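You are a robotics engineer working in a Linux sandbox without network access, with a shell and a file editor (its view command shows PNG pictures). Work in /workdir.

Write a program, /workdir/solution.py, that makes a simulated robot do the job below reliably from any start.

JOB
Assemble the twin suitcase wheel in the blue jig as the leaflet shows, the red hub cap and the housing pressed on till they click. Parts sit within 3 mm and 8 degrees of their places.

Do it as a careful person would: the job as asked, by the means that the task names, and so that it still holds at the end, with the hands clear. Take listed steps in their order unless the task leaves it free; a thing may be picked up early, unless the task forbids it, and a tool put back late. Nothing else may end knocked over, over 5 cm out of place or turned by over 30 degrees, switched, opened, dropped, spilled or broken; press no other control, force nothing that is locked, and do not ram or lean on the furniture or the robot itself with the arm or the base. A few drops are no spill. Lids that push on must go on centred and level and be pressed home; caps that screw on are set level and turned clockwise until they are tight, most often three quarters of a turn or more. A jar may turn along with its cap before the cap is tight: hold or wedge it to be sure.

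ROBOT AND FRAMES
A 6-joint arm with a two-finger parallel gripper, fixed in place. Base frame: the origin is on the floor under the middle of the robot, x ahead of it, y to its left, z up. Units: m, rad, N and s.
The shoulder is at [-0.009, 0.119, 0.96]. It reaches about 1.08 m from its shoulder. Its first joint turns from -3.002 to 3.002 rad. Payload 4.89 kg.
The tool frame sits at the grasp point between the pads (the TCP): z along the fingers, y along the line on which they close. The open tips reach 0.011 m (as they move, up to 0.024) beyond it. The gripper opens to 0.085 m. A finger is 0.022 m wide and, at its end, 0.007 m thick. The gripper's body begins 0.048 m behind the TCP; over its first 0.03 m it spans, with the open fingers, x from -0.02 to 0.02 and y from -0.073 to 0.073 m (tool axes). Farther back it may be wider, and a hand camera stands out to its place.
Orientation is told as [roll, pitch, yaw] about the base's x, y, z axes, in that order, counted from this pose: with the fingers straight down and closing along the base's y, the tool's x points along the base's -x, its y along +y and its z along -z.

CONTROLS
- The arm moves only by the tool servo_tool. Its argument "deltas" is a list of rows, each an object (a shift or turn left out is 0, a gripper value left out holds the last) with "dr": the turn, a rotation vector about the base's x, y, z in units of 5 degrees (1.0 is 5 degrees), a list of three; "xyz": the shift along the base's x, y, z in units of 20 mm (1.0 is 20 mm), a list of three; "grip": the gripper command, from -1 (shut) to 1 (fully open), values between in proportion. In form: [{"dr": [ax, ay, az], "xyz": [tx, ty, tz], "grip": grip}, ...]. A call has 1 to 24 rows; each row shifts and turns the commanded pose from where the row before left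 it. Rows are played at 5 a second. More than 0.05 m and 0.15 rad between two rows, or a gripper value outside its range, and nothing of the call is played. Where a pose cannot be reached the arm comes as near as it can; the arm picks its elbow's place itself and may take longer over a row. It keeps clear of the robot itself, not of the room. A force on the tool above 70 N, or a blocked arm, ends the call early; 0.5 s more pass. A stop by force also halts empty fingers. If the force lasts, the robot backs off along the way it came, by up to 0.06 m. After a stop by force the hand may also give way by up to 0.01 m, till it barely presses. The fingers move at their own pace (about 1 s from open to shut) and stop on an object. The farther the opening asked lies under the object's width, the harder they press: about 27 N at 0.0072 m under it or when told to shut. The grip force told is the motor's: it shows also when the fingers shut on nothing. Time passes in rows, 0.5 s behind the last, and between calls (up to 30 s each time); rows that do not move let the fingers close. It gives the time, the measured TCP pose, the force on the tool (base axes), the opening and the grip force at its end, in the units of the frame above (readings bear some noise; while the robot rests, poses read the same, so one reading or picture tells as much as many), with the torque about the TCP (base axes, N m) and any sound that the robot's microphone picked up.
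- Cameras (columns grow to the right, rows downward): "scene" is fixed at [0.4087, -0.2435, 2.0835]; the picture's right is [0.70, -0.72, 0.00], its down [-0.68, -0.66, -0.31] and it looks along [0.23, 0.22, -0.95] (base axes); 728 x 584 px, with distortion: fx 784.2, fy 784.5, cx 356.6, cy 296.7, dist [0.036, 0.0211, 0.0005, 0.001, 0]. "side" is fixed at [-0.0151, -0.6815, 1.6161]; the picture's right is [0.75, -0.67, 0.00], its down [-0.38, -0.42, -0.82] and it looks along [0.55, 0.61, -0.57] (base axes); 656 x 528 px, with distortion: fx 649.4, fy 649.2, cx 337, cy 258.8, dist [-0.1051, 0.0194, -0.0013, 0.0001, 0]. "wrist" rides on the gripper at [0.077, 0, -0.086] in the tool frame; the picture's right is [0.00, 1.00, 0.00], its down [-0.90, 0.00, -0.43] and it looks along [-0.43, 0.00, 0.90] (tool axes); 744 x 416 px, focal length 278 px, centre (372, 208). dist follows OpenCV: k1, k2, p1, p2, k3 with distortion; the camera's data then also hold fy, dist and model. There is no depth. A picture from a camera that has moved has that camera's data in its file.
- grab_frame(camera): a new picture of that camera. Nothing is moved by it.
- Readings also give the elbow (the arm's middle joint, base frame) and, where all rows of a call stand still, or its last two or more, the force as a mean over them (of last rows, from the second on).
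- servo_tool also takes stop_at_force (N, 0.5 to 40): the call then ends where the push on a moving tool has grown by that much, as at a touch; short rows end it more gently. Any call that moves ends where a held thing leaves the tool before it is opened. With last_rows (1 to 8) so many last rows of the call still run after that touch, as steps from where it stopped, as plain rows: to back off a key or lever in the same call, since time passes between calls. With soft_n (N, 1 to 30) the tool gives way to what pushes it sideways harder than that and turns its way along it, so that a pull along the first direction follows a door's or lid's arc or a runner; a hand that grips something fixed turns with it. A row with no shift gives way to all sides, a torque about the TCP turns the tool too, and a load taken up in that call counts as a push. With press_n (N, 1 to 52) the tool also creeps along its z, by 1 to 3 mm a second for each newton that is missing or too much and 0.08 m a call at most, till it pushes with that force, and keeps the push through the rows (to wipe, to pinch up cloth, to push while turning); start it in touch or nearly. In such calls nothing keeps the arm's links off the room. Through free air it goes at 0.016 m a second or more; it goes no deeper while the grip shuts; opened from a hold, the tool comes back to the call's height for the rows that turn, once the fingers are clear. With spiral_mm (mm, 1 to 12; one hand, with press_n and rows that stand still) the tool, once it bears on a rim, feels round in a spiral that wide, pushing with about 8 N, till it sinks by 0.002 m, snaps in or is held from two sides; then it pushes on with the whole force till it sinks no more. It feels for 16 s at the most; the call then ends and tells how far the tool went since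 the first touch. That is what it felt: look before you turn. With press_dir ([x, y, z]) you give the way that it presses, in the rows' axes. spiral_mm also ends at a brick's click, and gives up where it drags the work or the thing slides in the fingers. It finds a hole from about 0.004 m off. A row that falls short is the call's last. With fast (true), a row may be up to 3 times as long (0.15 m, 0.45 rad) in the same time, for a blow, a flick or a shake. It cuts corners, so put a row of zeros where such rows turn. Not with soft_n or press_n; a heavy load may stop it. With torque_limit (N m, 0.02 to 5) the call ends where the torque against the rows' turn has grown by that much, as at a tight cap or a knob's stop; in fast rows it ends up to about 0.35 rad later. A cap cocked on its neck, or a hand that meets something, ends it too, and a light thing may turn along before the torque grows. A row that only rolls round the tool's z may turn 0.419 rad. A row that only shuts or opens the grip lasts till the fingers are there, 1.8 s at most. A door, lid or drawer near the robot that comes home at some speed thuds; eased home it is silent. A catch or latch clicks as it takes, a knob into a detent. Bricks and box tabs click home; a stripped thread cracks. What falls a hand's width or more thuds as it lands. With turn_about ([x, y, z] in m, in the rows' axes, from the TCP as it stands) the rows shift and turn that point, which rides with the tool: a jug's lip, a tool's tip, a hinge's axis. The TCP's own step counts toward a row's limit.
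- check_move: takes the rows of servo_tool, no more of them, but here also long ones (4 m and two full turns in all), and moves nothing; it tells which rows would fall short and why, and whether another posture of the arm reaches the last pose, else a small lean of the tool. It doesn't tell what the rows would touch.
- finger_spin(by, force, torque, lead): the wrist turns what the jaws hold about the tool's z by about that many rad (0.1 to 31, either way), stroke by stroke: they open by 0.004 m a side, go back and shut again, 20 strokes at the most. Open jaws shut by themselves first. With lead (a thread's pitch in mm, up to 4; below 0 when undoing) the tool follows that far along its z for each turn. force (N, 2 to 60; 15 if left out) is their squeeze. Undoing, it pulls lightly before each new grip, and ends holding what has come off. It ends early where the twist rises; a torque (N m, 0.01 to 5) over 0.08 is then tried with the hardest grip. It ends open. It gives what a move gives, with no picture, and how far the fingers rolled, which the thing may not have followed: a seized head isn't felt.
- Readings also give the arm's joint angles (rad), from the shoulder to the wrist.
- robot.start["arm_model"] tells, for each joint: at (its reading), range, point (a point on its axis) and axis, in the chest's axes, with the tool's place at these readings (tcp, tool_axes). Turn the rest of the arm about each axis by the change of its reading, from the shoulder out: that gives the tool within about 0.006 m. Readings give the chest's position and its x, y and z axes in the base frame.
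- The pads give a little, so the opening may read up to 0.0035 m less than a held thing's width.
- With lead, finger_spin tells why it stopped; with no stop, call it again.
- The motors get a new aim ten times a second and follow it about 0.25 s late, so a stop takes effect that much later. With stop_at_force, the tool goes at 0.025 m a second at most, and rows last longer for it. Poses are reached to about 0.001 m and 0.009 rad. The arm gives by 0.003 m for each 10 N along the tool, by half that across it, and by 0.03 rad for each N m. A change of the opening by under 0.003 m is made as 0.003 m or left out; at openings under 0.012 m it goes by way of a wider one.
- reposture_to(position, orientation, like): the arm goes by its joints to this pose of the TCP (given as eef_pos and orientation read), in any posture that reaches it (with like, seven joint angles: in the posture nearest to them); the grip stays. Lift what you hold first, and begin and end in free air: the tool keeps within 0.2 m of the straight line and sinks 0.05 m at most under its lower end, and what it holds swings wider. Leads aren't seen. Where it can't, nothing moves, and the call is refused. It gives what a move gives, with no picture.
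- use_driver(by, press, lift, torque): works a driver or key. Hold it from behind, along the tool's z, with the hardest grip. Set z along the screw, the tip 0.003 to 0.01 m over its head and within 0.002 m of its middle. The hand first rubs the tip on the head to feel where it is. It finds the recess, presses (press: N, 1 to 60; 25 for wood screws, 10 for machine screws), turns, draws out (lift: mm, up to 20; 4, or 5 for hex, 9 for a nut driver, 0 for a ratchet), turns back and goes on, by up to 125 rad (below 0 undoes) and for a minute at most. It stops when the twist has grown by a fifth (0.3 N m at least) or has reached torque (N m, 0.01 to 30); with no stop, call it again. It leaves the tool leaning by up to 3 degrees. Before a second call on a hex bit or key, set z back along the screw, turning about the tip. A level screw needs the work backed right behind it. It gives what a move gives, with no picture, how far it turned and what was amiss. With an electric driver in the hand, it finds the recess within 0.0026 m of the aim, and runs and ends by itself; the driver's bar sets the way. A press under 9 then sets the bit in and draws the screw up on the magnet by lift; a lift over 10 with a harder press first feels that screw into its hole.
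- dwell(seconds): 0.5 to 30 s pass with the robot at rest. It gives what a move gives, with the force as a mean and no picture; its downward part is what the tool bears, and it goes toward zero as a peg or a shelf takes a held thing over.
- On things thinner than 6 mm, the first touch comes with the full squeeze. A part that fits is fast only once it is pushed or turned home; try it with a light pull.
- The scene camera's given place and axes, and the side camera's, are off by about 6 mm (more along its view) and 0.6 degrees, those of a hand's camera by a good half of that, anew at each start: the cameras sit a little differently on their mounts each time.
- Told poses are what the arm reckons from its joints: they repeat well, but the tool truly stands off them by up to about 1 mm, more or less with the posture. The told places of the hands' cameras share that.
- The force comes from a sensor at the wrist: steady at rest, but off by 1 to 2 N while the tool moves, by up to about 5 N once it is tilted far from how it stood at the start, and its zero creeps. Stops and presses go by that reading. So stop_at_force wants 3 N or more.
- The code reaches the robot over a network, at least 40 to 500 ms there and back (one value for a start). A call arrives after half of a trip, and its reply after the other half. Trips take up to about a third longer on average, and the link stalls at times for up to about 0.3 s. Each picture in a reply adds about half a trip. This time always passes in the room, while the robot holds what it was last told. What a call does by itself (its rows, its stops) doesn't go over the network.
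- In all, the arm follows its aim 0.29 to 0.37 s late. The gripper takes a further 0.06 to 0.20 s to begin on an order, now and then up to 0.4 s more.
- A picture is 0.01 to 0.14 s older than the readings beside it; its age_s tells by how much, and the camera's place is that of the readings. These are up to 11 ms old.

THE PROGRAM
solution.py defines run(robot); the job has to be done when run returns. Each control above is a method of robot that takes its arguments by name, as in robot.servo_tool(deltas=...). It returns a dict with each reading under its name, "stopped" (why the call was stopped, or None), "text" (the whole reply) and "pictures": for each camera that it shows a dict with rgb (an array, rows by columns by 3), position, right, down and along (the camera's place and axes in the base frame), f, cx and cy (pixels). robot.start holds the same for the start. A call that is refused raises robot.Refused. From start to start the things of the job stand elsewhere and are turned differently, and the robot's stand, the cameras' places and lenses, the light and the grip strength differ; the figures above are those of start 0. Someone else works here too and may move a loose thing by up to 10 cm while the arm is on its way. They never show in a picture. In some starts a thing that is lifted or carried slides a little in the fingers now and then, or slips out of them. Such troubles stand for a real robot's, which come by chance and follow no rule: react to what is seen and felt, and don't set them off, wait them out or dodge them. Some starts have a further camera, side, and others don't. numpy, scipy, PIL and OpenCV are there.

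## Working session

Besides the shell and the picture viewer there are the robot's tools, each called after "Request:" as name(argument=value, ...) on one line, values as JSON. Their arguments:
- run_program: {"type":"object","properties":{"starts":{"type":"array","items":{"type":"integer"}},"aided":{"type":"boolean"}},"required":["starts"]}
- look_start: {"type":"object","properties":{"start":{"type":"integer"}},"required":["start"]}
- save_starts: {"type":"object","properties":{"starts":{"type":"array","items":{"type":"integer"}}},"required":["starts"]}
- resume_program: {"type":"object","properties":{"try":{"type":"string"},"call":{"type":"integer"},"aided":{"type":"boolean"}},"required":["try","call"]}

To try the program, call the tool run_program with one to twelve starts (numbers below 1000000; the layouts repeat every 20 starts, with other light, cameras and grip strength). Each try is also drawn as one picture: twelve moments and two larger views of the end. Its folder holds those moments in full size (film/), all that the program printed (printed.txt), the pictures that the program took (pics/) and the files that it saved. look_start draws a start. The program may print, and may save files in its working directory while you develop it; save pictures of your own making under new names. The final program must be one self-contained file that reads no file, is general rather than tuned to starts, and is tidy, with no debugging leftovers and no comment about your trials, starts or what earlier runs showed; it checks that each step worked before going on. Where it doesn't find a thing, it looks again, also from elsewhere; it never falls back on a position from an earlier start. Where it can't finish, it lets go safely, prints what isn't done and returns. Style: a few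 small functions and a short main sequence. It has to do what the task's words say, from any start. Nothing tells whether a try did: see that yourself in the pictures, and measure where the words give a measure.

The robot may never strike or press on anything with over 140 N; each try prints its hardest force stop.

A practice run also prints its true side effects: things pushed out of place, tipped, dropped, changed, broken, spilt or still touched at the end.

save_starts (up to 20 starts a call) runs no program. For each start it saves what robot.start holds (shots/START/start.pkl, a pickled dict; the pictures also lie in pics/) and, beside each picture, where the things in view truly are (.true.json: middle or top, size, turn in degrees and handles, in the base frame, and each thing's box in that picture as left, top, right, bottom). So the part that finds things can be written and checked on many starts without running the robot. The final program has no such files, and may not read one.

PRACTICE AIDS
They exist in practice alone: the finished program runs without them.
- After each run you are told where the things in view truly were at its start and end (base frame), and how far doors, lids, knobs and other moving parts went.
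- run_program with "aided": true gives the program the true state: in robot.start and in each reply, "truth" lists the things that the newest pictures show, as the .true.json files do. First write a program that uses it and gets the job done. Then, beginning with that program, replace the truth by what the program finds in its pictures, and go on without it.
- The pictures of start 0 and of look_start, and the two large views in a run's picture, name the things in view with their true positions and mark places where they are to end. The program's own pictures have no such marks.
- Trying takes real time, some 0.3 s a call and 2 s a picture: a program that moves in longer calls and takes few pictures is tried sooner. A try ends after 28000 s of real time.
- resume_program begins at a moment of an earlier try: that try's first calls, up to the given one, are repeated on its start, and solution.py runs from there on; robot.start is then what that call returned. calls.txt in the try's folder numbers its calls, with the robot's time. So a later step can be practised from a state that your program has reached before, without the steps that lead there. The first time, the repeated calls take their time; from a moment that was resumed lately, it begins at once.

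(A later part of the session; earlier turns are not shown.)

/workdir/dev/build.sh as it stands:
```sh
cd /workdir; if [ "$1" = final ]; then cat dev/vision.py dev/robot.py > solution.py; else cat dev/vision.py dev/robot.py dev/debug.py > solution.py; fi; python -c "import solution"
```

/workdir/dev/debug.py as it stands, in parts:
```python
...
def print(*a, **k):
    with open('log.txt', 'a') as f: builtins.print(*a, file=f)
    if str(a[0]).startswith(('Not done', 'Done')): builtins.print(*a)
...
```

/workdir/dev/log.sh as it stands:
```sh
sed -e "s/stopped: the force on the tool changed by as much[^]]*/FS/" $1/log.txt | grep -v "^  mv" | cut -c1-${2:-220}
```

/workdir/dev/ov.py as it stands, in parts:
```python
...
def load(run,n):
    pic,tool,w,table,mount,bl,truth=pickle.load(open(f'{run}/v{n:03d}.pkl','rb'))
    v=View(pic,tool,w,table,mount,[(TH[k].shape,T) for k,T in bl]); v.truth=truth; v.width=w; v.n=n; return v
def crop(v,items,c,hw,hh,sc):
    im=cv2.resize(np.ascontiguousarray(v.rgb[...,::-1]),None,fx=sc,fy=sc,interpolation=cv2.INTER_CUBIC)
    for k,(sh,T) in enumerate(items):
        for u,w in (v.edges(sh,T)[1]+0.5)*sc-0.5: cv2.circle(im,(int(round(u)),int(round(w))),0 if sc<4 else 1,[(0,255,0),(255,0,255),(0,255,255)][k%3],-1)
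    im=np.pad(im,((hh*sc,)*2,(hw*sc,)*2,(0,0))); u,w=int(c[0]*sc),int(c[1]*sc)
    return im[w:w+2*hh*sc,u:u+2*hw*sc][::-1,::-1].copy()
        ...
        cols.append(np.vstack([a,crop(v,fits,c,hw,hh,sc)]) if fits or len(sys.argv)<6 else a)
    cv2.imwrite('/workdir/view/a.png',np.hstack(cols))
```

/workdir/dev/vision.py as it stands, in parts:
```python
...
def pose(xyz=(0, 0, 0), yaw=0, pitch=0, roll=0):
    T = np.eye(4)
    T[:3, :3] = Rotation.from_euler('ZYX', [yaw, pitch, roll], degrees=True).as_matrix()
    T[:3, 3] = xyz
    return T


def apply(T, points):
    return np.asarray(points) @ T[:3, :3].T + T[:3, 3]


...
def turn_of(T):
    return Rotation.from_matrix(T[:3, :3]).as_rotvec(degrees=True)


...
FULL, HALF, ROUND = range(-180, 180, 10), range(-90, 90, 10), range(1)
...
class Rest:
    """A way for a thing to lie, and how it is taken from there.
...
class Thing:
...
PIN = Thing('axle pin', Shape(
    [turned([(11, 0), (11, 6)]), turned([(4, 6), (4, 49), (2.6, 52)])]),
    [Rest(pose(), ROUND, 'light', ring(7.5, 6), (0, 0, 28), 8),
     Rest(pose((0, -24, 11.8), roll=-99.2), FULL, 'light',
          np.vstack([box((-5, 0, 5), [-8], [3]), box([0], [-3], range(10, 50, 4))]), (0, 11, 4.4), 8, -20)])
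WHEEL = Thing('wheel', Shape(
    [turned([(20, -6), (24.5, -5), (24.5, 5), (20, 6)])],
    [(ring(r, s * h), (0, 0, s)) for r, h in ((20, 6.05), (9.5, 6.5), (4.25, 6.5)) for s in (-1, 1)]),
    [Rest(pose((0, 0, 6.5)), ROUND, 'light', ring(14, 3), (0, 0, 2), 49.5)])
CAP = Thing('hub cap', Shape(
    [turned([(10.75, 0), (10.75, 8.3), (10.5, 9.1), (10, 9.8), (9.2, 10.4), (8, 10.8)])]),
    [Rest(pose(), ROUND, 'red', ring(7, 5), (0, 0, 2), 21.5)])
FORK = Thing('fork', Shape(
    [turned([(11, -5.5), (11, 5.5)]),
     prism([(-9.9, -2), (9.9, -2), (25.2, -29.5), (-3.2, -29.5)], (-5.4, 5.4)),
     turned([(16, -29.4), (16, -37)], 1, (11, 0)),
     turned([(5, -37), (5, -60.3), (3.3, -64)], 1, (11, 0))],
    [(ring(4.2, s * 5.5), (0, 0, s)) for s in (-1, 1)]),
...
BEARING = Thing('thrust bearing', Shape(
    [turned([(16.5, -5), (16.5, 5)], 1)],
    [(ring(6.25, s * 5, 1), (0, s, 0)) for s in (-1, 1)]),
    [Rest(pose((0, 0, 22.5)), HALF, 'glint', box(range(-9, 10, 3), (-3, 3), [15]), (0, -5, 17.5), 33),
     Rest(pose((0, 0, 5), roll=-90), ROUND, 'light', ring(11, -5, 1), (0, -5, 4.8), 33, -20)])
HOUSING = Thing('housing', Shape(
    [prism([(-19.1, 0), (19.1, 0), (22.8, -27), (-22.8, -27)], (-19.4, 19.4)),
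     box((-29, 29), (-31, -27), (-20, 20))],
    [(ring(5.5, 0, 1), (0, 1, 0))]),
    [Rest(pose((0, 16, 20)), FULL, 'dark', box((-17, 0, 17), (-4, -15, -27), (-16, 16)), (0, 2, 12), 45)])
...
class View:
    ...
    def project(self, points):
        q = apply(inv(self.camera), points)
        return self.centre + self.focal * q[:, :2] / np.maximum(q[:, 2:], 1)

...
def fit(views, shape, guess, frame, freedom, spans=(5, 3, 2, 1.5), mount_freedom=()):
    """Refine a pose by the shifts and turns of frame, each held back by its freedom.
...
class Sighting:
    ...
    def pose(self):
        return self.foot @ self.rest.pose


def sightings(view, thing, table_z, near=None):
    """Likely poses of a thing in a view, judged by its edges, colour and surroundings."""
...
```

```bash
cd /workdir && sh dev/build.sh && for s in 67 69 73; do echo "== $s"; cat runs/013_start$s/printed.txt | tail -8; sh dev/log.sh runs/013_start$s 230 | tail -22; done
```

```text
== 67
  do pick {'stop_at_force': 6} t=119.0 p=[654.5 -77.6 781.9] a=[88.3  0.1  0.1] F=[-0.2, 0.1, -0.1] w=48.8 
  do pick {'grip': 0} t=120.7 p=[654.2 -76.9 782.1] a=[88.3  0.1  0.1] F=[-0.1, -0.5, 0.4] w=33.2 
  do <module> {'grip': 85} t=127.5 p=[663.6  74.7 862. ] a=[88.5  5.6 -1.4] F=[0.3, -0.1, -0.9] w=84.8 ['heard: thud']
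SEE v15 housing [(0.67, 0), (0.35, 0)] near [ 540.9 -118.5  741.5]
PLAN [-90.   0.   0.] side 0 crowd 0.05
FIT locate v16 housing q=0.83 c=[ 538.9 -117.3  761.4] ypr=[2. 0. 0.] moved=[ 0.6  0.1 -0.1][0. 0. 2.] 
  do pick {'grip': 61} t=145.3 p=[ 538.1 -117.7  845.8] a=[-90.    0.   -0.1] F=[0.2, 0.1, -0.3] w=60.8 
  do pick {'stop_at_force': 6} t=149.5 p=[ 539.2 -116.2  774.9] a=[-88.    0.   -0.1] F=[0.4, -0.4, -0.3] w=60.8 
  do pick {'grip': 0} t=151.4 p=[ 539.2 -116.2  774.9] a=[-88.    0.   -0.1] F=[0.5, -0.2, -0.3] w=0.0 
  do run {'grip': 60} t=153.3 p=[ 539.2 -116.2  774.9] a=[-88.    0.   -0.1] F=[0.3, -0.2, -0.3] w=60.0 
  do look_from {'grip': 85} t=157.3 p=[ 539.  -116.1  846. ] a=[-88.    0.   -0.1] F=[0.4, 0.0, -0.5] w=84.8 
SEE v17 hub cap [(0.89, 0), (0.27, 0)] near [ 602.9 -210.7  741.5]
PLAN [-45.   0.   0.] side 0 crowd 0.26
FIT locate v18 hub cap q=0.98 c=[ 599.7 -211.7  747.1] ypr=[45.  0.  0.] moved=[-0.6 -0.2  0.1][ 0.  0. -0.] 
  do pick {'grip': 38} t=169.0 p=[ 600.  -211.3  846.4] a=[-45.    0.1  -0.1] F=[0.2, 0.3, -1.0] w=38.0 
  do pick {'stop_at_force': 6} t=173.3 p=[ 599.9 -212.   767.7] a=[-45.    0.1  -0.1] F=[0.0, -0.1, -0.4] w=38.0 
  do pick {'grip': 0} t=175.0 p=[ 599.9 -212.1  768. ] a=[-45.    0.1  -0.1] F=[-0.4, -0.1, -0.3] w=21.6 
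  do <module> {'grip': 85} t=182.9 p=[654.9  85.3 851.8] a=[-44.9  19.3  -0.5] F=[0.0, -0.5, -0.6] w=85.3 
DROP wheel fork None
DROP thrust bearing None
DROP wheel housing None
DROP hub cap None
== 69
  do pick {'grip': 49} t=111.1 p=[ 693.6 -144.7  846.3] a=[-109.9    0.2   -0.1] F=[-0.3, 0.7, 0.0] w=48.9 
  do pick {'stop_at_force': 6} t=116.2 p=[ 692.8 -149.1  782.1] a=[-107.4    0.     0.3] F=[-0.3, 0.1, 0.4] w=48.9 
  do pick {'grip': 0} t=118.0 p=[ 692.8 -149.1  782.2] a=[-107.4    0.     0.3] F=[-0.5, 0.2, 0.8] w=33.3 
  do <module> {'grip': 85} t=124.7 p=[678.4  30.4 861.4] a=[-107.2  -12.5   -6.1] F=[-0.1, 0.0, -0.3] w=85.3 
SEE v15 housing [(0.7, 0)] near [ 540.7 -100.7  740.7]
PLAN [-120.    0.    0.] side 0 crowd 0.03
FIT locate v16 housing q=0.76 c=[ 542.  -103.8  760.4] ypr=[-32.1   0.    0. ] moved=[ 0.3 -1.1 -0.4][ 0.   0.  -2.1] 
  do pick {'grip': 61} t=142.9 p=[ 540.8 -103.6  845.7] a=[-120.1    0.    -0.2] F=[-0.6, 0.5, 0.0] w=61.1 
  do pick {'stop_at_force': 6} t=149.1 p=[ 543.4 -102.4  774.2] a=[-122.1    0.    -0.1] F=[-0.2, 0.2, 0.2] w=61.1 
  do pick {'grip': 0} t=151.4 p=[ 543.3 -102.5  774.3] a=[-122.1    0.    -0.1] F=[-0.3, 0.4, 0.3] w=45.2 
  do <module> {'grip': 85} t=158.0 p=[601.2  14.4 860.3] a=[-122.3  -10.1    6.2] F=[-0.2, 0.1, 0.2] w=85.3 
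SEE v17 hub cap [(0.86, 0), (0.21, 0), (0.16, 0), (0.16, 0)] near [589.2  23.4 740.7]
PLAN [0. 0. 0.] side 0 crowd 0.03
FIT locate v18 hub cap q=0.97 c=[589.1  21.8 746.1] ypr=[90. -0. -0.] moved=[-0.2  0.1 -0.1][-0. -0.  0.] 
  do pick {'grip': 38} t=172.1 p=[589.5  21.9 845.4] a=[ 0.2 -0.1 -0.1] F=[-0.2, 0.6, 0.1] w=37.7 
  do pick {'stop_at_force': 6} t=179.6 p=[589.   21.7 767. ] a=[0.2 0.  0. ] F=[-0.3, 0.0, 0.2] w=37.7 
  do pick {'grip': 0} t=181.2 p=[589.   21.5 766. ] a=[0.2 0.  0. ] F=[-0.3, 0.0, 0.4] w=21.6 
  do <module> {'grip': 85} t=187.7 p=[629.   83.2 851.3] a=[  0.  -16.3   1.1] F=[-0.4, -0.4, 0.2] w=85.3 
DROP wheel fork None
DROP thrust bearing None
DROP wheel housing None
DROP hub cap None
== 73
  do pick {'grip': 49} t=100.8 p=[ 679.7 -114.6  846.2] a=[80.1  0.1  0.3] F=[0.0, 0.4, -0.3] w=49.1 
  do pick {'stop_at_force': 6} t=104.8 p=[ 683.9 -109.2  782.4] a=[87.   0.5 -0. ] F=[-0.1, -0.3, 0.4] w=49.1 
  do pick {'grip': 0} t=106.4 p=[ 683.8 -109.3  782.7] a=[87.   0.3 -0.3] F=[0.2, 0.1, 0.7] w=33.1 
  do <module> {'grip': 85} t=113.0 p=[712.2  61.7 862.3] a=[87.2 13.7  4.4] F=[0.2, -0.6, -0.2] w=85.1 
SEE v15 housing [(0.65, 0)] near [545.3   5.5 741.7]
PLAN [-100.    0.    0.] side 0 crowd 0.07
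FIT locate v16 housing q=0.74 c=[542.8   8.5 761.4] ypr=[-5.6 -0.   0. ] moved=[ 1.4  0.8 -0.3][ 0.  -0.   4.4] err=[ 0.8 -0.5  1.4] true yaw/tilt=-5.0/90
  do pick {'grip': 61} t=129.3 p=[541.2   7.7 846.3] a=[-100.1   -0.2   -0.2] F=[0.0, 0.0, -0.2] w=61.2 
  do pick {'stop_at_force': 6} t=136.3 p=[542.6  10.2 775.4] a=[-95.6  -0.1   0.1] F=[0.1, -0.5, 0.1] w=61.2 
  do pick {'grip': 0} t=138.5 p=[542.6  10.1 775.5] a=[-95.6  -0.1   0.1] F=[0.0, -0.5, 0.3] w=45.2 
  do <module> {'grip': 85} t=144.9 p=[653.1  83.2 860.9] a=[-95.7  -6.1   1. ] F=[-0.3, -0.7, -0.2] w=85.1 
SEE v17 hub cap [(0.86, 0), (0.18, 0), (0.14, 0)] near [613.4  31.4 741.7]
PLAN [30.  0.  0.] side 0 crowd 0.0
FIT locate v18 hub cap q=0.90 c=[594.1  64.7 747.5] ypr=[120.  -0.  -0.] moved=[0.  1.6 0.3][-0. -0. -0.] 
  do pick {'grip': 38} t=158.4 p=[595.3  65.4 846.3] a=[29.9  0.   0.2] F=[-0.5, 0.1, -0.3] w=37.3 
  do pick {'stop_at_force': 6} t=162.6 p=[594.6  64.9 767.9] a=[29.9  0.   0.2] F=[-0.1, -0.1, 0.3] w=37.3 
  do pick {'grip': 0} t=163.9 p=[594.6  64.9 768. ] a=[29.9  0.   0.2] F=[-0.1, 0.0, 0.4] w=22.0 
  do <module> {'grip': 85} t=170.1 p=[682.8 103.  852.8] a=[29.9 -0.7  3.9] F=[0.1, -0.8, -0.1] w=85.1 
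DROP wheel fork None
DROP thrust bearing None
DROP wheel housing None
DROP hub cap None
```

```bash
cd /workdir && for s in 61 62 76; do echo "== $s"; sh dev/log.sh runs/013_start$s 250 | grep -n -A8 "thrust bearing" | head -24; done; grep DROP runs/013_*/log.txt
```

```text
== 61
10:SEE v13 thrust bearing [(0.77, 0)] near [ 718.4 -207.6  740.5]
11-PLAN [-80.   0.   0.] side 0 crowd 0.14
12:FIT locate v14 thrust bearing q=0.83 c=[ 715.4 -209.4  762.3] ypr=[ 7.7  0.  -0. ] moved=[ 1.3 -0.4 -0.7][-0.   0.  -2.3] err=[-0.6 -0.4 -0.7] true yaw/tilt=7.0/90
13-  do pick {'grip': 49} t=109.6 p=[ 713.7 -209.5  844.2] a=[-79.8   0.1  -0. ] F=[-0.6, -1.0, 0.3] w=49.3 
14-  do pick {'stop_at_force': 6} t=115.0 p=[ 716.5 -214.1  779.9] a=[-82.5   0.1   0. ] F=[0.5, -0.5, 1.0] w=49.3 
15-  do pick {'grip': 0} t=116.7 p=[ 716.5 -214.1  780. ] a=[-82.5   0.1   0. ] F=[0.7, -0.5, 1.1] w=33.3 
16-  do lift  t=119.1 p=[ 716.4 -214.9  803.4] a=[-82.5   0.1   0. ] F=[-1.1, 0.0, 4.7] w=0.0 ['stopped in row 4: the held thing left the tool']
17-  do rise  t=125.2 p=[ 717.6 -214.5  829.8] a=[-82.5   0.    0.2] F=[0.3, -0.3, -0.5] w=0.0 ['stopped in row 3: the held thing left the tool']
18-  do look_from {'grip': 85} t=127.6 p=[ 717.6 -214.7  830. ] a=[-82.5   0.    0.1] F=[0.3, -0.3, -0.7] w=85.1 
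19-SEE v15 housing [(0.77, 0), (0.35, 0)] near [599.9 -72.7 740.5]
20-PLAN [-110.    0.    0.] side 0 crowd 0.04
--
34:DROP thrust bearing ([0.716, -0.21, 0.763], 8.0, 90)
35-DROP wheel housing ([0.606, -0.123, 0.756], -75.0, 180)
36-DROP hub cap ([0.565, 0.026, 0.746], 55.0, 180)
== 62
10:SEE v13 thrust bearing [(0.81, 0)] near [753.1 -78.6 740.8]
11-PLAN [80.  0.  0.] side 0 crowd 0.03
12:FIT locate v14 thrust bearing q=0.74 c=[750.9 -73.2 763.5] ypr=[173.3  -0.   -0. ] moved=[-0.8  0.4  0.2][-0.  -0.   3.3] err=[-1.1  0.8  0.5] true yaw/tilt=-7.0/90
13-  do pick {'grip': 49} t=103.8 p=[750.2 -72.6 845.7] a=[79.8  0.   0.3] F=[0.8, 0.3, -0.2] w=48.9 
14-  do pick {'stop_at_force': 6} t=107.8 p=[751.9 -67.9 782. ] a=[83.2  0.   0.2] F=[0.4, 0.3, 0.3] w=48.9 
15-  do pick {'grip': 0} t=109.2 p=[751.9 -68.  782.2] a=[83.2 -0.2 -0.1] F=[0.5, 0.1, 0.3] w=33.3 
16-  do lift  t=111.3 p=[751.8 -68.3 803.2] a=[83.2 -0.1 -0.2] F=[-2.4, 0.9, 9.0] w=0.0 ['stopped in row 4: the held thing left the tool']
17-  do rise  t=116.6 p=[752.1 -68.2 835.4] a=[83.2 -0.2 -0.2] F=[0.6, 0.3, 0.1] w=0.0 ['stopped in row 3: the held thing left the tool']
18-  do look_from {'grip': 85} t=119.0 p=[752.2 -68.1 835.5] a=[83.2 -0.2 -0.1] F=[0.3, 0.5, 0.0] w=85.2 
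19-SEE v15 housing [(0.66, 0), (0.31, 0)] near [635.2 -35.  740.8]
20-PLAN [-110.    0.    0.] side 0 crowd 0.07
--
35:DROP thrust bearing ([0.754, -0.074, 0.763], -7.0, 90)
36-DROP wheel housing ([0.57, -0.023, 0.763], -85.0, 71)
37-DROP hub cap ([0.945, -0.014, 0.746], -125.0, 180)
== 76
10:SEE v13 thrust bearing [(0.8, 0), (0.54, 0), (0.3, 1), (0.27, 1)] near [750.9 -56.3 740.5]
11-PLAN [-90.   0.   0.] side 0 crowd 0.05
12:FIT locate v14 thrust bearing q=0.79 c=[750.9 -61.5 762.9] ypr=[3.1 0.  0. ] moved=[ 1.7 -0.6 -0.1][0.  0.  3.1] err=[ 0.9 -0.5 -0.1] true yaw/tilt=2.0/90
13-  do pick {'grip': 49} t=97.2 p=[749.7 -61.1 845.3] a=[-90.1   0.2   0.1] F=[-0.1, -0.5, 0.0] w=48.8 
14-  do pick {'stop_at_force': 6} t=103.1 p=[751.3 -66.8 804.8] a=[-86.7   0.1   0.1] F=[-0.4, 0.0, 1.5] w=48.8 ['stopped in row 9: FS']
15-  do run {'grip': 60} t=104.3 p=[751.4 -66.8 803.8] a=[-87.2   0.1   0. ] F=[-0.1, -0.4, 0.2] w=60.8 
16-  do look_from {'grip': 85} t=108.9 p=[750.7 -66.7 845.5] a=[-87.2   0.1   0.1] F=[0.2, 0.2, -0.3] w=85.2 
17-SEE v15 housing [(0.71, 0), (0.28, 0)] near [644.8  34.5 740.5]
18-PLAN [-70.   0.   0.] side 0 crowd 0.07
19-FIT locate v16 housing q=0.78 c=[641.6  34.4 760.7] ypr=[21.1 -0.  -0. ] moved=[ 0.3 -0.6  0.2][-0.  -0.   1.1] err=[ 0.6 -0.6  0.7] true yaw/tilt=21.0/90
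20-  do pick {'grip': 61} t=119.3 p=[641.4  34.  845.1] a=[-70.1  -0.1  -0.2] F=[-0.3, 0.4, -0.3] w=61.2 
--
32:DROP thrust bearing ([0.75, -0.061, 0.763], 2.0, 90)
33-DROP wheel housing ([0.614, 0.095, 0.756], 90.0, 180)
34-DROP hub cap ([0.847, 0.126, 0.746], 162.0, 0)
runs/013_start60/log.txt:DROP wheel fork ([0.852, -0.039, 0.755], 59.0, 86)
runs/013_start60/log.txt:DROP thrust bearing ([0.761, 0.015, 0.767], 7.0, 90)
runs/013_start60/log.txt:DROP wheel housing ([0.612, -0.101, 0.76], 2.0, 90)
runs/013_start60/log.txt:DROP hub cap ([0.891, 0.229, 0.746], 136.0, 180)
runs/013_start61/log.txt:DROP wheel fork ([0.674, -0.143, 0.756], -77.0, 69)
runs/013_start61/log.txt:DROP thrust bearing ([0.716, -0.21, 0.763], 8.0, 90)
runs/013_start61/log.txt:DROP wheel housing ([0.606, -0.123, 0.756], -75.0, 180)
runs/013_start61/log.txt:DROP hub cap ([0.565, 0.026, 0.746], 55.0, 180)
runs/013_start62/log.txt:DROP wheel fork ([0.838, 0.041, 0.755], -72.0, 86)
runs/013_start62/log.txt:DROP thrust bearing ([0.754, -0.074, 0.763], -7.0, 90)
runs/013_start62/log.txt:DROP wheel housing ([0.57, -0.023, 0.763], -85.0, 71)
runs/013_start62/log.txt:DROP hub cap ([0.945, -0.014, 0.746], -125.0, 180)
runs/013_start63/log.txt:DROP wheel fork ([0.748, -0.091, 0.765], -30.0, 65)
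runs/013_start63/log.txt:DROP thrust bearing ([0.723, -0.025, 0.745], 8.0, 180)
runs/013_start63/log.txt:DROP wheel housing ([0.548, 0.036, 0.76], -99.0, 90)
runs/013_start63/log.txt:DROP hub cap ([0.812, -0.051, 0.746], 23.0, 0)
runs/013_start65/log.txt:DROP wheel fork ([0.75, 0.03, 0.755], 31.0, 85)
runs/013_start65/log.txt:DROP thrust bearing ([0.694, 0.06, 0.745], 10.0, 0)
runs/013_start65/log.txt:DROP wheel housing ([0.57, 0.139, 0.756], -140.0, 0)
runs/013_start65/log.txt:DROP hub cap ([0.853, 0.073, 0.746], -10.0, 180)
runs/013_start67/log.txt:DROP wheel fork None
runs/013_start67/log.txt:DROP thrust bearing None
runs/013_start67/log.txt:DROP wheel housing None
runs/013_start67/log.txt:DROP hub cap None
runs/013_start69/log.txt:DROP wheel fork None
runs/013_start69/log.txt:DROP thrust bearing None
runs/013_start69/log.txt:DROP wheel housing None
runs/013_start69/log.txt:DROP hub cap None
runs/013_start73/log.txt:DROP wheel fork None
runs/013_start73/log.txt:DROP thrust bearing None
runs/013_start73/log.txt:DROP wheel housing None
runs/013_start73/log.txt:DROP hub cap None
runs/013_start75/log.txt:DROP wheel fork ([0.79, -0.154, 0.755], 124.0, 100)
runs/013_start75/log.txt:DROP thrust bearing ([0.662, -0.149, 0.745], -103.0, 180)
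runs/013_start75/log.txt:DROP wheel housing ([0.725, -0.119, 0.761], -85.0, 17)
runs/013_start75/log.txt:DROP hub cap ([0.845, -0.089, 0.746], -70.0, 0)
runs/013_start76/log.txt:DROP wheel fork ([0.786, -0.065, 0.767], 42.0, 90)
runs/013_start76/log.txt:DROP thrust bearing ([0.75, -0.061, 0.763], 2.0, 90)
runs/013_start76/log.txt:DROP wheel housing ([0.614, 0.095, 0.756], 90.0, 180)
runs/013_start76/log.txt:DROP hub cap ([0.847, 0.126, 0.746], 162.0, 0)
```

```bash
cd /workdir && ls runs/013_start67 runs/013_start67/film; sh dev/log.sh runs/013_start67 250 | head -14; python - <<'E'
import pickle
for s in (67,69,73,60):
    print(s,[ (n,len(pickle.load(open(f'runs/013_start{s}/v{n:03d}.pkl','rb'))[-1] or [])) for n in range(1,23)])
E
```

```text
runs/013_start67:
calls.txt
drops.pkl
film
film.png
fits.pkl
log.txt
pics
printed.txt
solution.py
v001.pkl
v002.pkl
v003.pkl
v004.pkl
v005.pkl
v006.pkl
v007.pkl
v008.pkl
v009.pkl
v010.pkl
v011.pkl
v012.pkl
v013.pkl
v014.pkl
v015.pkl
v016.pkl
v017.pkl
v018.pkl
v019.pkl
v020.pkl
v021.pkl
v022.pkl

runs/013_start67/film:
00_0s.png
01_18s.png
02_30s.png
03_50s.png
04_72s.png
05_82s.png
06_100s.png
07_112s.png
08_136s.png
09_161s.png
10_181s.png
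11_206s.png
SEE v5 jig [(0.86, 0)] near [673.8 109.4 740. ]
FIT find_jig v10 jig q=0.86 c=[669.8 110.1 741.5] ypr=[-0.2 -0.  -0. ] moved=[-1.3 -0.1  1.5][-0.  -0.  -0.2]  [-0.   1.6 -1.4] [0.46, 0.06, 0.29]
SEE v11 fork [(0.79, 0)] near [735.5 -81.4 741.5]
PLAN [-90.   0.   0.] side 0 crowd 0.05
FIT locate v12 fork q=0.78 c=[734.5 -88.7 769.3] ypr=[-1.5 -0.   0. ] moved=[-0.9 -0.2 -0.2][ 0.  -0.  -1.5] err=[-0.5  0.3  1.3] true yaw/tilt=-1.0/90
  do pick {'grip': 48} t=84.6 p=[735.  -80.2 846.3] a=[-90.    0.3  -0.1] F=[0.0, 0.3, -0.4] w=48.4 
  do pick {'stop_at_force': 6} t=88.8 p=[736.7 -97.8 788.9] a=[-91.5  -0.2   0. ] F=[0.1, 0.4, 0.0] w=48.4 
  do pick {'grip': 0} t=90.6 p=[736.7 -97.8 789.1] a=[-91.5  -0.2   0. ] F=[0.0, 0.5, 0.1] w=32.0 
  do <module> {'grip': 85} t=97.3 p=[719.2   0.  862.1] a=[-91.6  21.3  -4.2] F=[-0.3, -0.8, -0.3] w=84.8 ['heard: thud']
SEE v13 thrust bearing [(0.76, 0)] near [654.9 -82.6 741.5]
PLAN [90.  0.  0.] side 0 crowd 0.05
FIT locate v14 thrust bearing q=0.85 c=[653.9 -82.4 763.9] ypr=[178.4  -0.   -0. ] moved=[-1.2  0.1 -0.1][-0.   0.  -1.6] err=[-0.1  0.6  0.9] true yaw/tilt=-1.0/90
  do pick {'grip': 49} t=114.5 p=[652.4 -82.8 846.9] a=[90.3  0.1  0.1] F=[0.1, 0.1, -0.7] w=48.8 
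  do pick {'stop_at_force': 6} t=119.0 p=[654.5 -77.6 781.9] a=[88.3  0.1  0.1] F=[-0.2, 0.1, -0.1] w=48.8 
67 [(1, 9), (2, 9), (3, 9), (4, 8), (5, 9), (6, 10), (7, 9), (8, 10), (9, 11), (10, 10), (11, 9), (12, 9), (13, 9), (14, 9), (15, 0), (16, 0), (17, 0), (18, 0), (19, 0), (20, 0), (21, 0), (22, 0)]
69 [(1, 9), (2, 10), (3, 9), (4, 8), (5, 9), (6, 10), (7, 9), (8, 10), (9, 11), (10, 10), (11, 9), (12, 9), (13, 9), (14, 9), (15, 0), (16, 0), (17, 0), (18, 0), (19, 0), (20, 0), (21, 0), (22, 0)]
73 [(1, 10), (2, 10), (3, 9), (4, 8), (5, 9), (6, 10), (7, 9), (8, 10), (9, 11), (10, 9), (11, 9), (12, 9), (13, 9), (14, 9), (15, 8), (16, 8), (17, 0), (18, 0), (19, 0), (20, 0), (21, 0), (22, 0)]
60 [(1, 8), (2, 9), (3, 9), (4, 8), (5, 9), (6, 10), (7, 9), (8, 10), (9, 10), (10, 9), (11, 9), (12, 9), (13, 9), (14, 9), (15, 9), (16, 9), (17, 9), (18, 9), (19, 9), (20, 9), (21, 9), (22, 8)]
```

View /workdir/runs/013_start67/film.png

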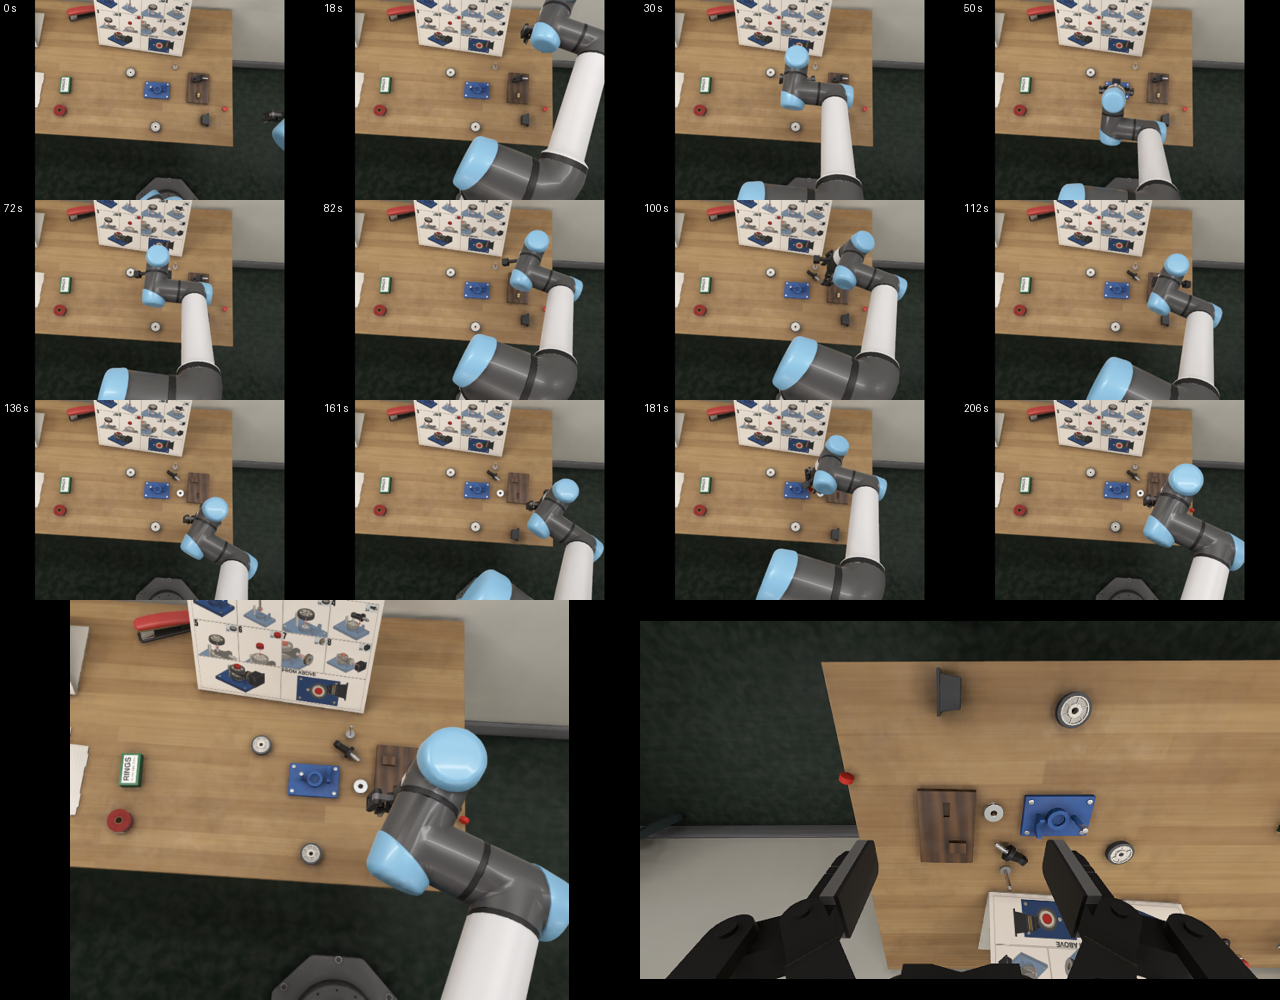

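```bash
cd /workdir && cat > dev/t_drops.py <<'E'
import sys; sys.path.insert(0,'dev')
from ov import *
name=sys.argv[1]; hw,hh,sc=map(int,sys.argv[2:5]); cols=[]
for run in sorted(glob.glob('runs/013_*')):
    jig,out=pickle.load(open(run+'/drops.pkl','rb'))
    for nm,t,ov,a,b in out:
        if nm!=name: continue
        c=np.array(t['centre'])*1000; ims=[]
        for n in (a,b):
            v=load(run,n); ims.append(crop(v,[],v.project([c])[0],hw,hh,sc))
        cv2.putText(ims[0],f"{run[-2:]} y{t['yaw']:.0f} t{t['tilt']} z{c[2]:.0f}",(3,14),0,0.5,(0,255,255),1)
        cols.append(np.vstack(ims)); print(run,t)
cv2.imwrite('view/a.png',np.hstack(cols))
E
python dev/t_drops.py 'wheel fork' 60 60 2 | cut -c1-400
```

```text
runs/013_start60 {'name': 'wheel fork', 'centre': [0.852, -0.039, 0.755], 'size': [0.037, 0.032, 0.074], 'yaw': 59.0, 'tilt': 86, 'foot_top_z': [0.73, 0.779]}
runs/013_start61 {'name': 'wheel fork', 'centre': [0.674, -0.143, 0.756], 'size': [0.037, 0.032, 0.074], 'yaw': -77.0, 'tilt': 69, 'foot_top_z': [0.72, 0.793]}
runs/013_start62 {'name': 'wheel fork', 'centre': [0.838, 0.041, 0.755], 'size': [0.037, 0.032, 0.074], 'yaw': -72.0, 'tilt': 86, 'foot_top_z': [0.73, 0.779]}
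runs/013_start63 {'name': 'wheel fork', 'centre': [0.748, -0.091, 0.765], 'size': [0.037, 0.032, 0.074], 'yaw': -30.0, 'tilt': 65, 'foot_top_z': [0.73, 0.8]}
runs/013_start65 {'name': 'wheel fork', 'centre': [0.75, 0.03, 0.755], 'size': [0.037, 0.032, 0.074], 'yaw': 31.0, 'tilt': 85, 'foot_top_z': [0.73, 0.779]}
runs/013_start75 {'name': 'wheel fork', 'centre': [0.79, -0.154, 0.755], 'size': [0.037, 0.032, 0.074], 'yaw': 124.0, 'tilt': 100, 'foot_top_z': [0.726, 0.785]}
runs/013_start76 {'name': 'wheel fork', 'centre': [0.786, -0.065, 0.767], 'size': [0.037, 0.032, 0.074], 'yaw': 42.0, 'tilt': 90, 'foot_top_z': [0.743, 0.79]}
```

View /workdir/view/a.png

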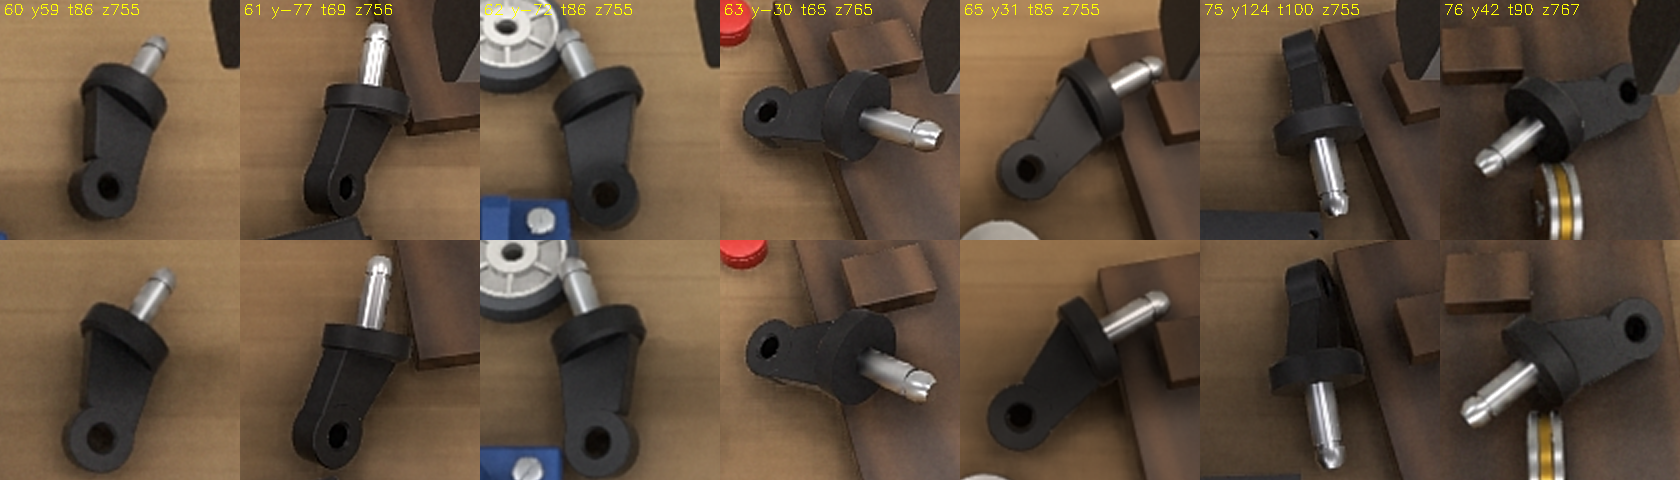

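```bash
cd /workdir && python dev/t_drops.py 'hub cap' 30 24 4 >/dev/null; cp view/a.png view/b.png; python dev/t_drops.py 'wheel housing' 60 56 2 > /dev/null; python - <<'E'
import cv2,numpy as np
a=cv2.imread('view/a.png');b=cv2.imread('view/b.png');w=max(a.shape[1],b.shape[1])
cv2.imwrite('view/a.png',np.vstack([np.pad(x,((0,0),(0,w-x.shape[1]),(0,0))) for x in (a,b)]))
E
```

```text
(no output)
```

View /workdir/view/a.png

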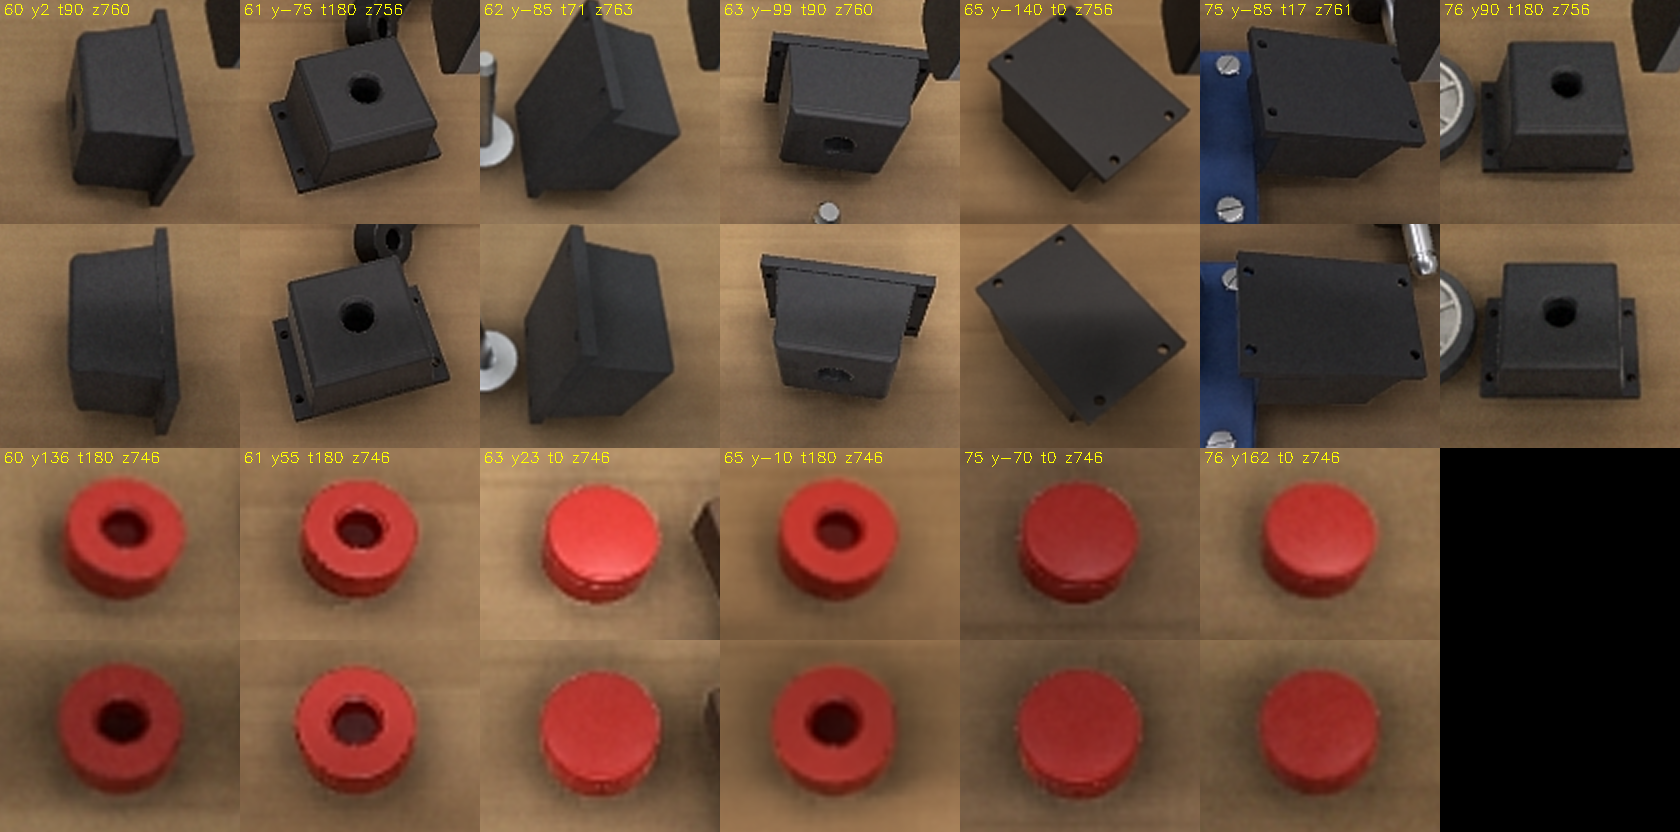

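```bash
cd /workdir && cat > dev/t_six.py <<'E'
import sys,time; sys.path.insert(0,'dev')
from ov import *
np.set_printoptions(precision=1,suppress=True,linewidth=200)
def lying(shape, roll=0, pitch=0, raised=0):
    T = pose(roll=roll) @ pose(pitch=pitch)
    points = apply(T, np.vstack(shape.solids)); low, high = points.min(0), points.max(0)
    return pose((*-(low + high)[:2] / 2, raised - low[2])) @ T
sp=FORK.rests[0].spots
TF=Thing('fork',FORK.shape,[Rest(lying(FORK.shape,0,p),FULL,'dark',sp) for p in range(-180,180,30)])
cols=[]
for run in sorted(glob.glob('runs/013_*')):
    jig,out=pickle.load(open(run+'/drops.pkl','rb'))
    for nm,t,ov,a,b in out:
        if nm!='wheel fork': continue
        c=np.array(t['centre'])*1000; vs=[load(run,a),load(run,b)]; t0=time.time()
        hits=sightings(vs[0],TF,jig[2,3],c); t1=time.time(); res=[]
        for h in hits[:5]:
            fr=pose(apply(h.pose,h.rest.spots).mean(0))
            T,_,q=fit(vs,TF.shape,h.pose,fr,(10,10,10,15,15,15),(10,8,6,5,4,3,2,1.5))
            res.append((q,h.score,T))
        res.sort(key=lambda r:-r[0]); T=res[0][2]; up=T[2,:3]
        print(run[-2:],t['tilt'],f'{t1-t0:.1f}s {time.time()-t1:.1f}s',[(round(float(r[0]),2),round(float(r[1]),2)) for r in res],'stem down',np.degrees(np.arcsin(up[1])).round(1),'spin',np.degrees(np.arctan2(-up[0],up[2])).round(1),'low',(apply(T,np.vstack(TF.shape.solids))[:,2].min()-jig[2,3]).round(1),'cerr',apply(T,(8,-26.5,0))-c)
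        cols.append(np.vstack([crop(v,[(TF.shape,T)],v.project([c])[0],60,60,2) for v in vs]))
cv2.imwrite('view/a.png',np.hstack(cols))
E
python dev/t_six.py
```

```text
60 86 1.1s 0.4s [(0.55, 0.66), (0.55, 0.71), (0.48, 0.6), (0.38, 0.54), (0.29, 0.56)] stem down -0.6 spin -19.8 low -3.9 cerr [ 0.2 -0.6 -3.4]
61 69 1.3s 0.4s [(0.76, 0.52), (0.44, 0.52), (0.43, 0.55), (0.4, 0.5), (0.36, 0.54)] stem down -21.0 spin 129.3 low -0.8 cerr [-0.4  0.2 -0.3]
62 86 1.5s 0.4s [(0.63, 0.62), (0.62, 0.65), (0.61, 0.57), (0.37, 0.55), (0.36, 0.53)] stem down -4.5 spin -160.8 low -1.3 cerr [-0.5  0.3 -0.8]
63 65 1.0s 0.4s [(0.42, 0.54), (0.34, 0.56), (0.32, 0.53), (0.31, 0.56), (0.28, 0.53)] stem down -15.4 spin -25.0 low -0.1 cerr [ 1.8 -2.7 -4.1]
65 85 1.0s 0.4s [(0.64, 0.65), (0.63, 0.65), (0.37, 0.54), (0.37, 0.49), (0.37, 0.54)] stem down -4.6 spin -16.4 low -0.1 cerr [-0.3  0.3  1. ]
75 100 1.2s 0.5s [(0.64, 0.49), (0.57, 0.43), (0.56, 0.48), (0.53, 0.48), (0.33, 0.44)] stem down 9.9 spin -102.7 low -2.0 cerr [ 1.   1.3 -1.6]
76 90 1.0s 0.4s [(0.67, 0.64), (0.66, 0.65), (0.43, 0.57), (0.43, 0.65), (0.4, 0.58)] stem down 0.2 spin -152.4 low 11.2 cerr [ 1.1 -0.6 -0.7]
```

View /workdir/view/a.png

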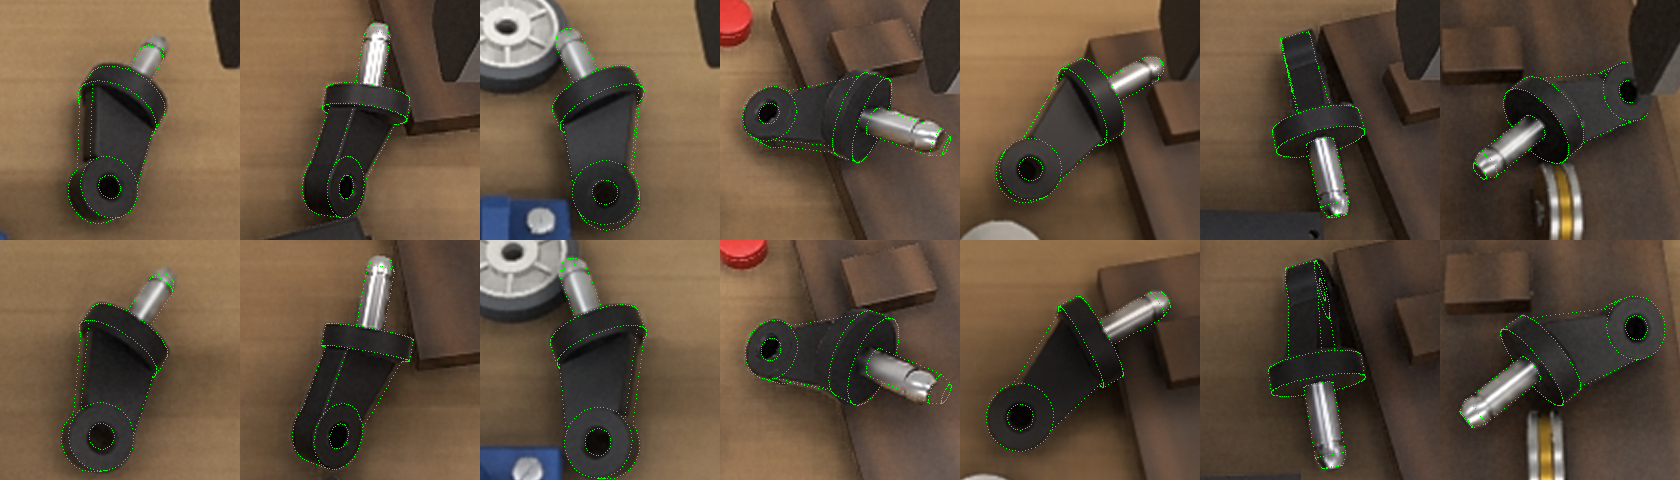

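```bash
cd /workdir && cp dev/vision.py dev/vision_v2.py && cp dev/robot.py dev/robot_v2.py && grep -h "FIT in_hand" runs/01[12]_*/log.txt | sed 's/.*v[0-9]* \(.*\) q=\([0-9.]*\).*/\1:\2/' | awk -F: '{a[$1]=a[$1]" "$2} END{for(k in a) print k,a[k]}' | cut -c1-330; cat > dev/t_seat.py <<'E'
import sys; sys.path.insert(0,'dev')
from ov import *
np.set_printoptions(precision=1,suppress=True,linewidth=200)
ST=[(PIN,(0,0,16),2),(WHEEL,(0,0,28.5),2),(FORK,(0,0,41),2),(WHEEL,(0,0,53.5),2),(CAP,(0,0,61.5),2),(BEARING,(11,-42,41),1),(HOUSING,(11,-47,41),1)]
for run in ('runs/012_start41','runs/012_start43','runs/011_start44','runs/011_start45'):
    fits=pickle.load(open(run+'/fits.pkl','rb')); jig=[T for w,n,k,T,q in fits if k=='jig'][-1]
    ns=[n for w,n,k,T,q in fits if w=='seated']
    for label,shift in (('present',0),('absent',1)):
        row=[]
        for i,n in enumerate(ns):
            if i+shift>=len(ST): continue
            th,seat,ax=ST[i+shift]; v=load(run,n); S=jig@pose(seat)
            if shift: v.blockers.append((ST[i][0].shape,jig@pose(ST[i][1])))
            fr=[1.]*6; fr[ax]=4
            T,_,q=fit([v],th.shape,S,S,fr); d=inv(S)@T
            row.append(f'{th.name[:5]} {q:.2f} {d[:3,3]} {norm(turn_of(d)):.0f}')
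        print(run[-2:],label,' | '.join(row))
E
python dev/t_seat.py
```

```text
hub cap  0.84 0.92 0.78 0.85 0.70 0.84 0.88 0.84 0.91 0.96 0.83 0.86 0.84 0.96 0.96 0.96 0.98 0.98 0.77 0.90
axle pin  0.92 0.90 0.96 0.94 0.62 0.76 0.89 0.89 0.87 0.88 0.85 0.87 0.87 0.86 0.84 0.89 0.90 0.92 0.67 0.69 0.71 0.75
wheel  0.89 0.89 0.83 0.84 0.83 0.81 0.81 0.80 0.85 0.86 0.83 0.77 0.86 0.87 0.83 0.78 0.70 0.82 0.77 0.80 0.86 0.80 0.79 0.73 0.79 0.77 0.82 0.83 0.84 0.82 0.80 0.79 0.84 0.83 0.72 0.68 0.71 0.52 0.77 0.76 0.68 0.49
thrust bearing  0.77 0.59 0.92 0.92 0.83 0.83 0.92 0.93 0.90 0.90 0.90 0.91 0.88 0.86 0.25 0.87
housing  0.56 0.68 0.73 0.73 0.59 0.71 0.75 0.72 0.74 0.79 0.72 0.77 0.54 0.38 0.53 0.58
fork  0.62 0.71 0.76 0.76 0.68 0.59 0.74 0.76 0.71 0.62 0.73 0.74 0.69 0.59 0.72 0.58 0.56 0.56 0.53 0.66
41 present axle  0.87 [ 0.3  0.2 -0.1] 0 | wheel 0.91 [-0.6 -0.1  0.9] 0 | fork 0.73 [ 0.4  0.9 -0.8] 1 | wheel 0.81 [-1.1 -0.4  0.6] 0 | hub c 0.96 [ 0.  -0.4  0. ] 0 | thrus 0.88 [-0.2  0.9 -0.3] 1 | housi 0.80 [-0.1 -0.3  0.2] 0
41 absent wheel 0.21 [-0.6  0.2 -1.3] 1 | fork 0.18 [ 0.9  1.3 -2.4] 1 | wheel 0.20 [-2.1 -1.1  0.2] 1 | hub c 0.65 [-0.1 -0.4 -2.5] 0 | thrus 0.40 [ 0.1 -0.2 -0.1] 0 | housi 0.11 [-0.1  1.7 -0.1] 1
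43 present axle  0.83 [-0.2  0.2  1.3] 0 | wheel 0.86 [-1.3 -0.3  1.9] 0 | fork 0.63 [ 0.9  0.6 -1.2] 0 | wheel 0.72 [-1.  -0.2  0.5] 2 | hub c 0.99 [ 1.2  0.1 -0.7] 1 | thrus 0.80 [0.  0.5 0. ] 0 | housi 0.61 [ 0.6 -0.7 -0.4] 0
43 absent wheel 0.20 [-0.3 -0.1 -1.4] 0 | fork 0.27 [-0.1  1.5 -2.5] 1 | wheel 0.18 [ 0.3 -0.5 -2.5] 0 | hub c 0.45 [ 0.4  0.3 -0.4] 0 | thrus 0.43 [0.4 0.6 0.2] 0 | housi 0.10 [0.2 1.2 0.2] 1
44 present axle  0.95 [-0.2  0.3  0.5] 0 | wheel 0.89 [-0.2  0.   1.1] 0 | fork 0.75 [ 0.7  0.1 -1. ] 1 | wheel 0.69 [-0.4 -0.7  0.4] 2 | hub c 0.80 [ 0.1 -0.1  0.2] 0 | thrus 0.82 [-0.   0.5 -0.4] 1 | housi 0.80 [-0.4 -0.   0.4] 1
44 absent wheel 0.17 [ 0.3 -0.2 -1.8] 0 | fork 0.26 [ 1.3  2.  -2.8] 1 | wheel 0.23 [ 0.8 -0.7 -2.8] 0 | hub c 0.58 [ 1.   0.3 -1. ] 0 | thrus 0.36 [0.6 0.5 0.5] 0 | housi 0.15 [-0.1  1.3 -0.1] 1
45 present axle  0.78 [-0.5  0.2  0.4] 0 | wheel 0.91 [-0.8  0.5  0.9] 0 | fork 0.70 [ 0.6  0.3 -0.9] 0 | wheel 0.75 [-0.9  0.3  0.2] 2 | hub c 0.38 [0.2 0.1 3. ] 0 | thrus 0.84 [ 0.2  0.7 -0.2] 0 | housi 0.79 [-0.5 -0.2  0.3] 1
45 absent wheel 0.21 [-0.8 -0.6 -1.1] 0 | fork 0.23 [ 1.4  2.  -2.8] 1 | wheel 0.23 [-1.  -1.3 -0.6] 0 | hub c 0.60 [-0.1  0.  -2.1] 0 | thrus 0.26 [1.  1.3 0.9] 0 | housi 0.13 [0.2 1.8 0.2] 1
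```

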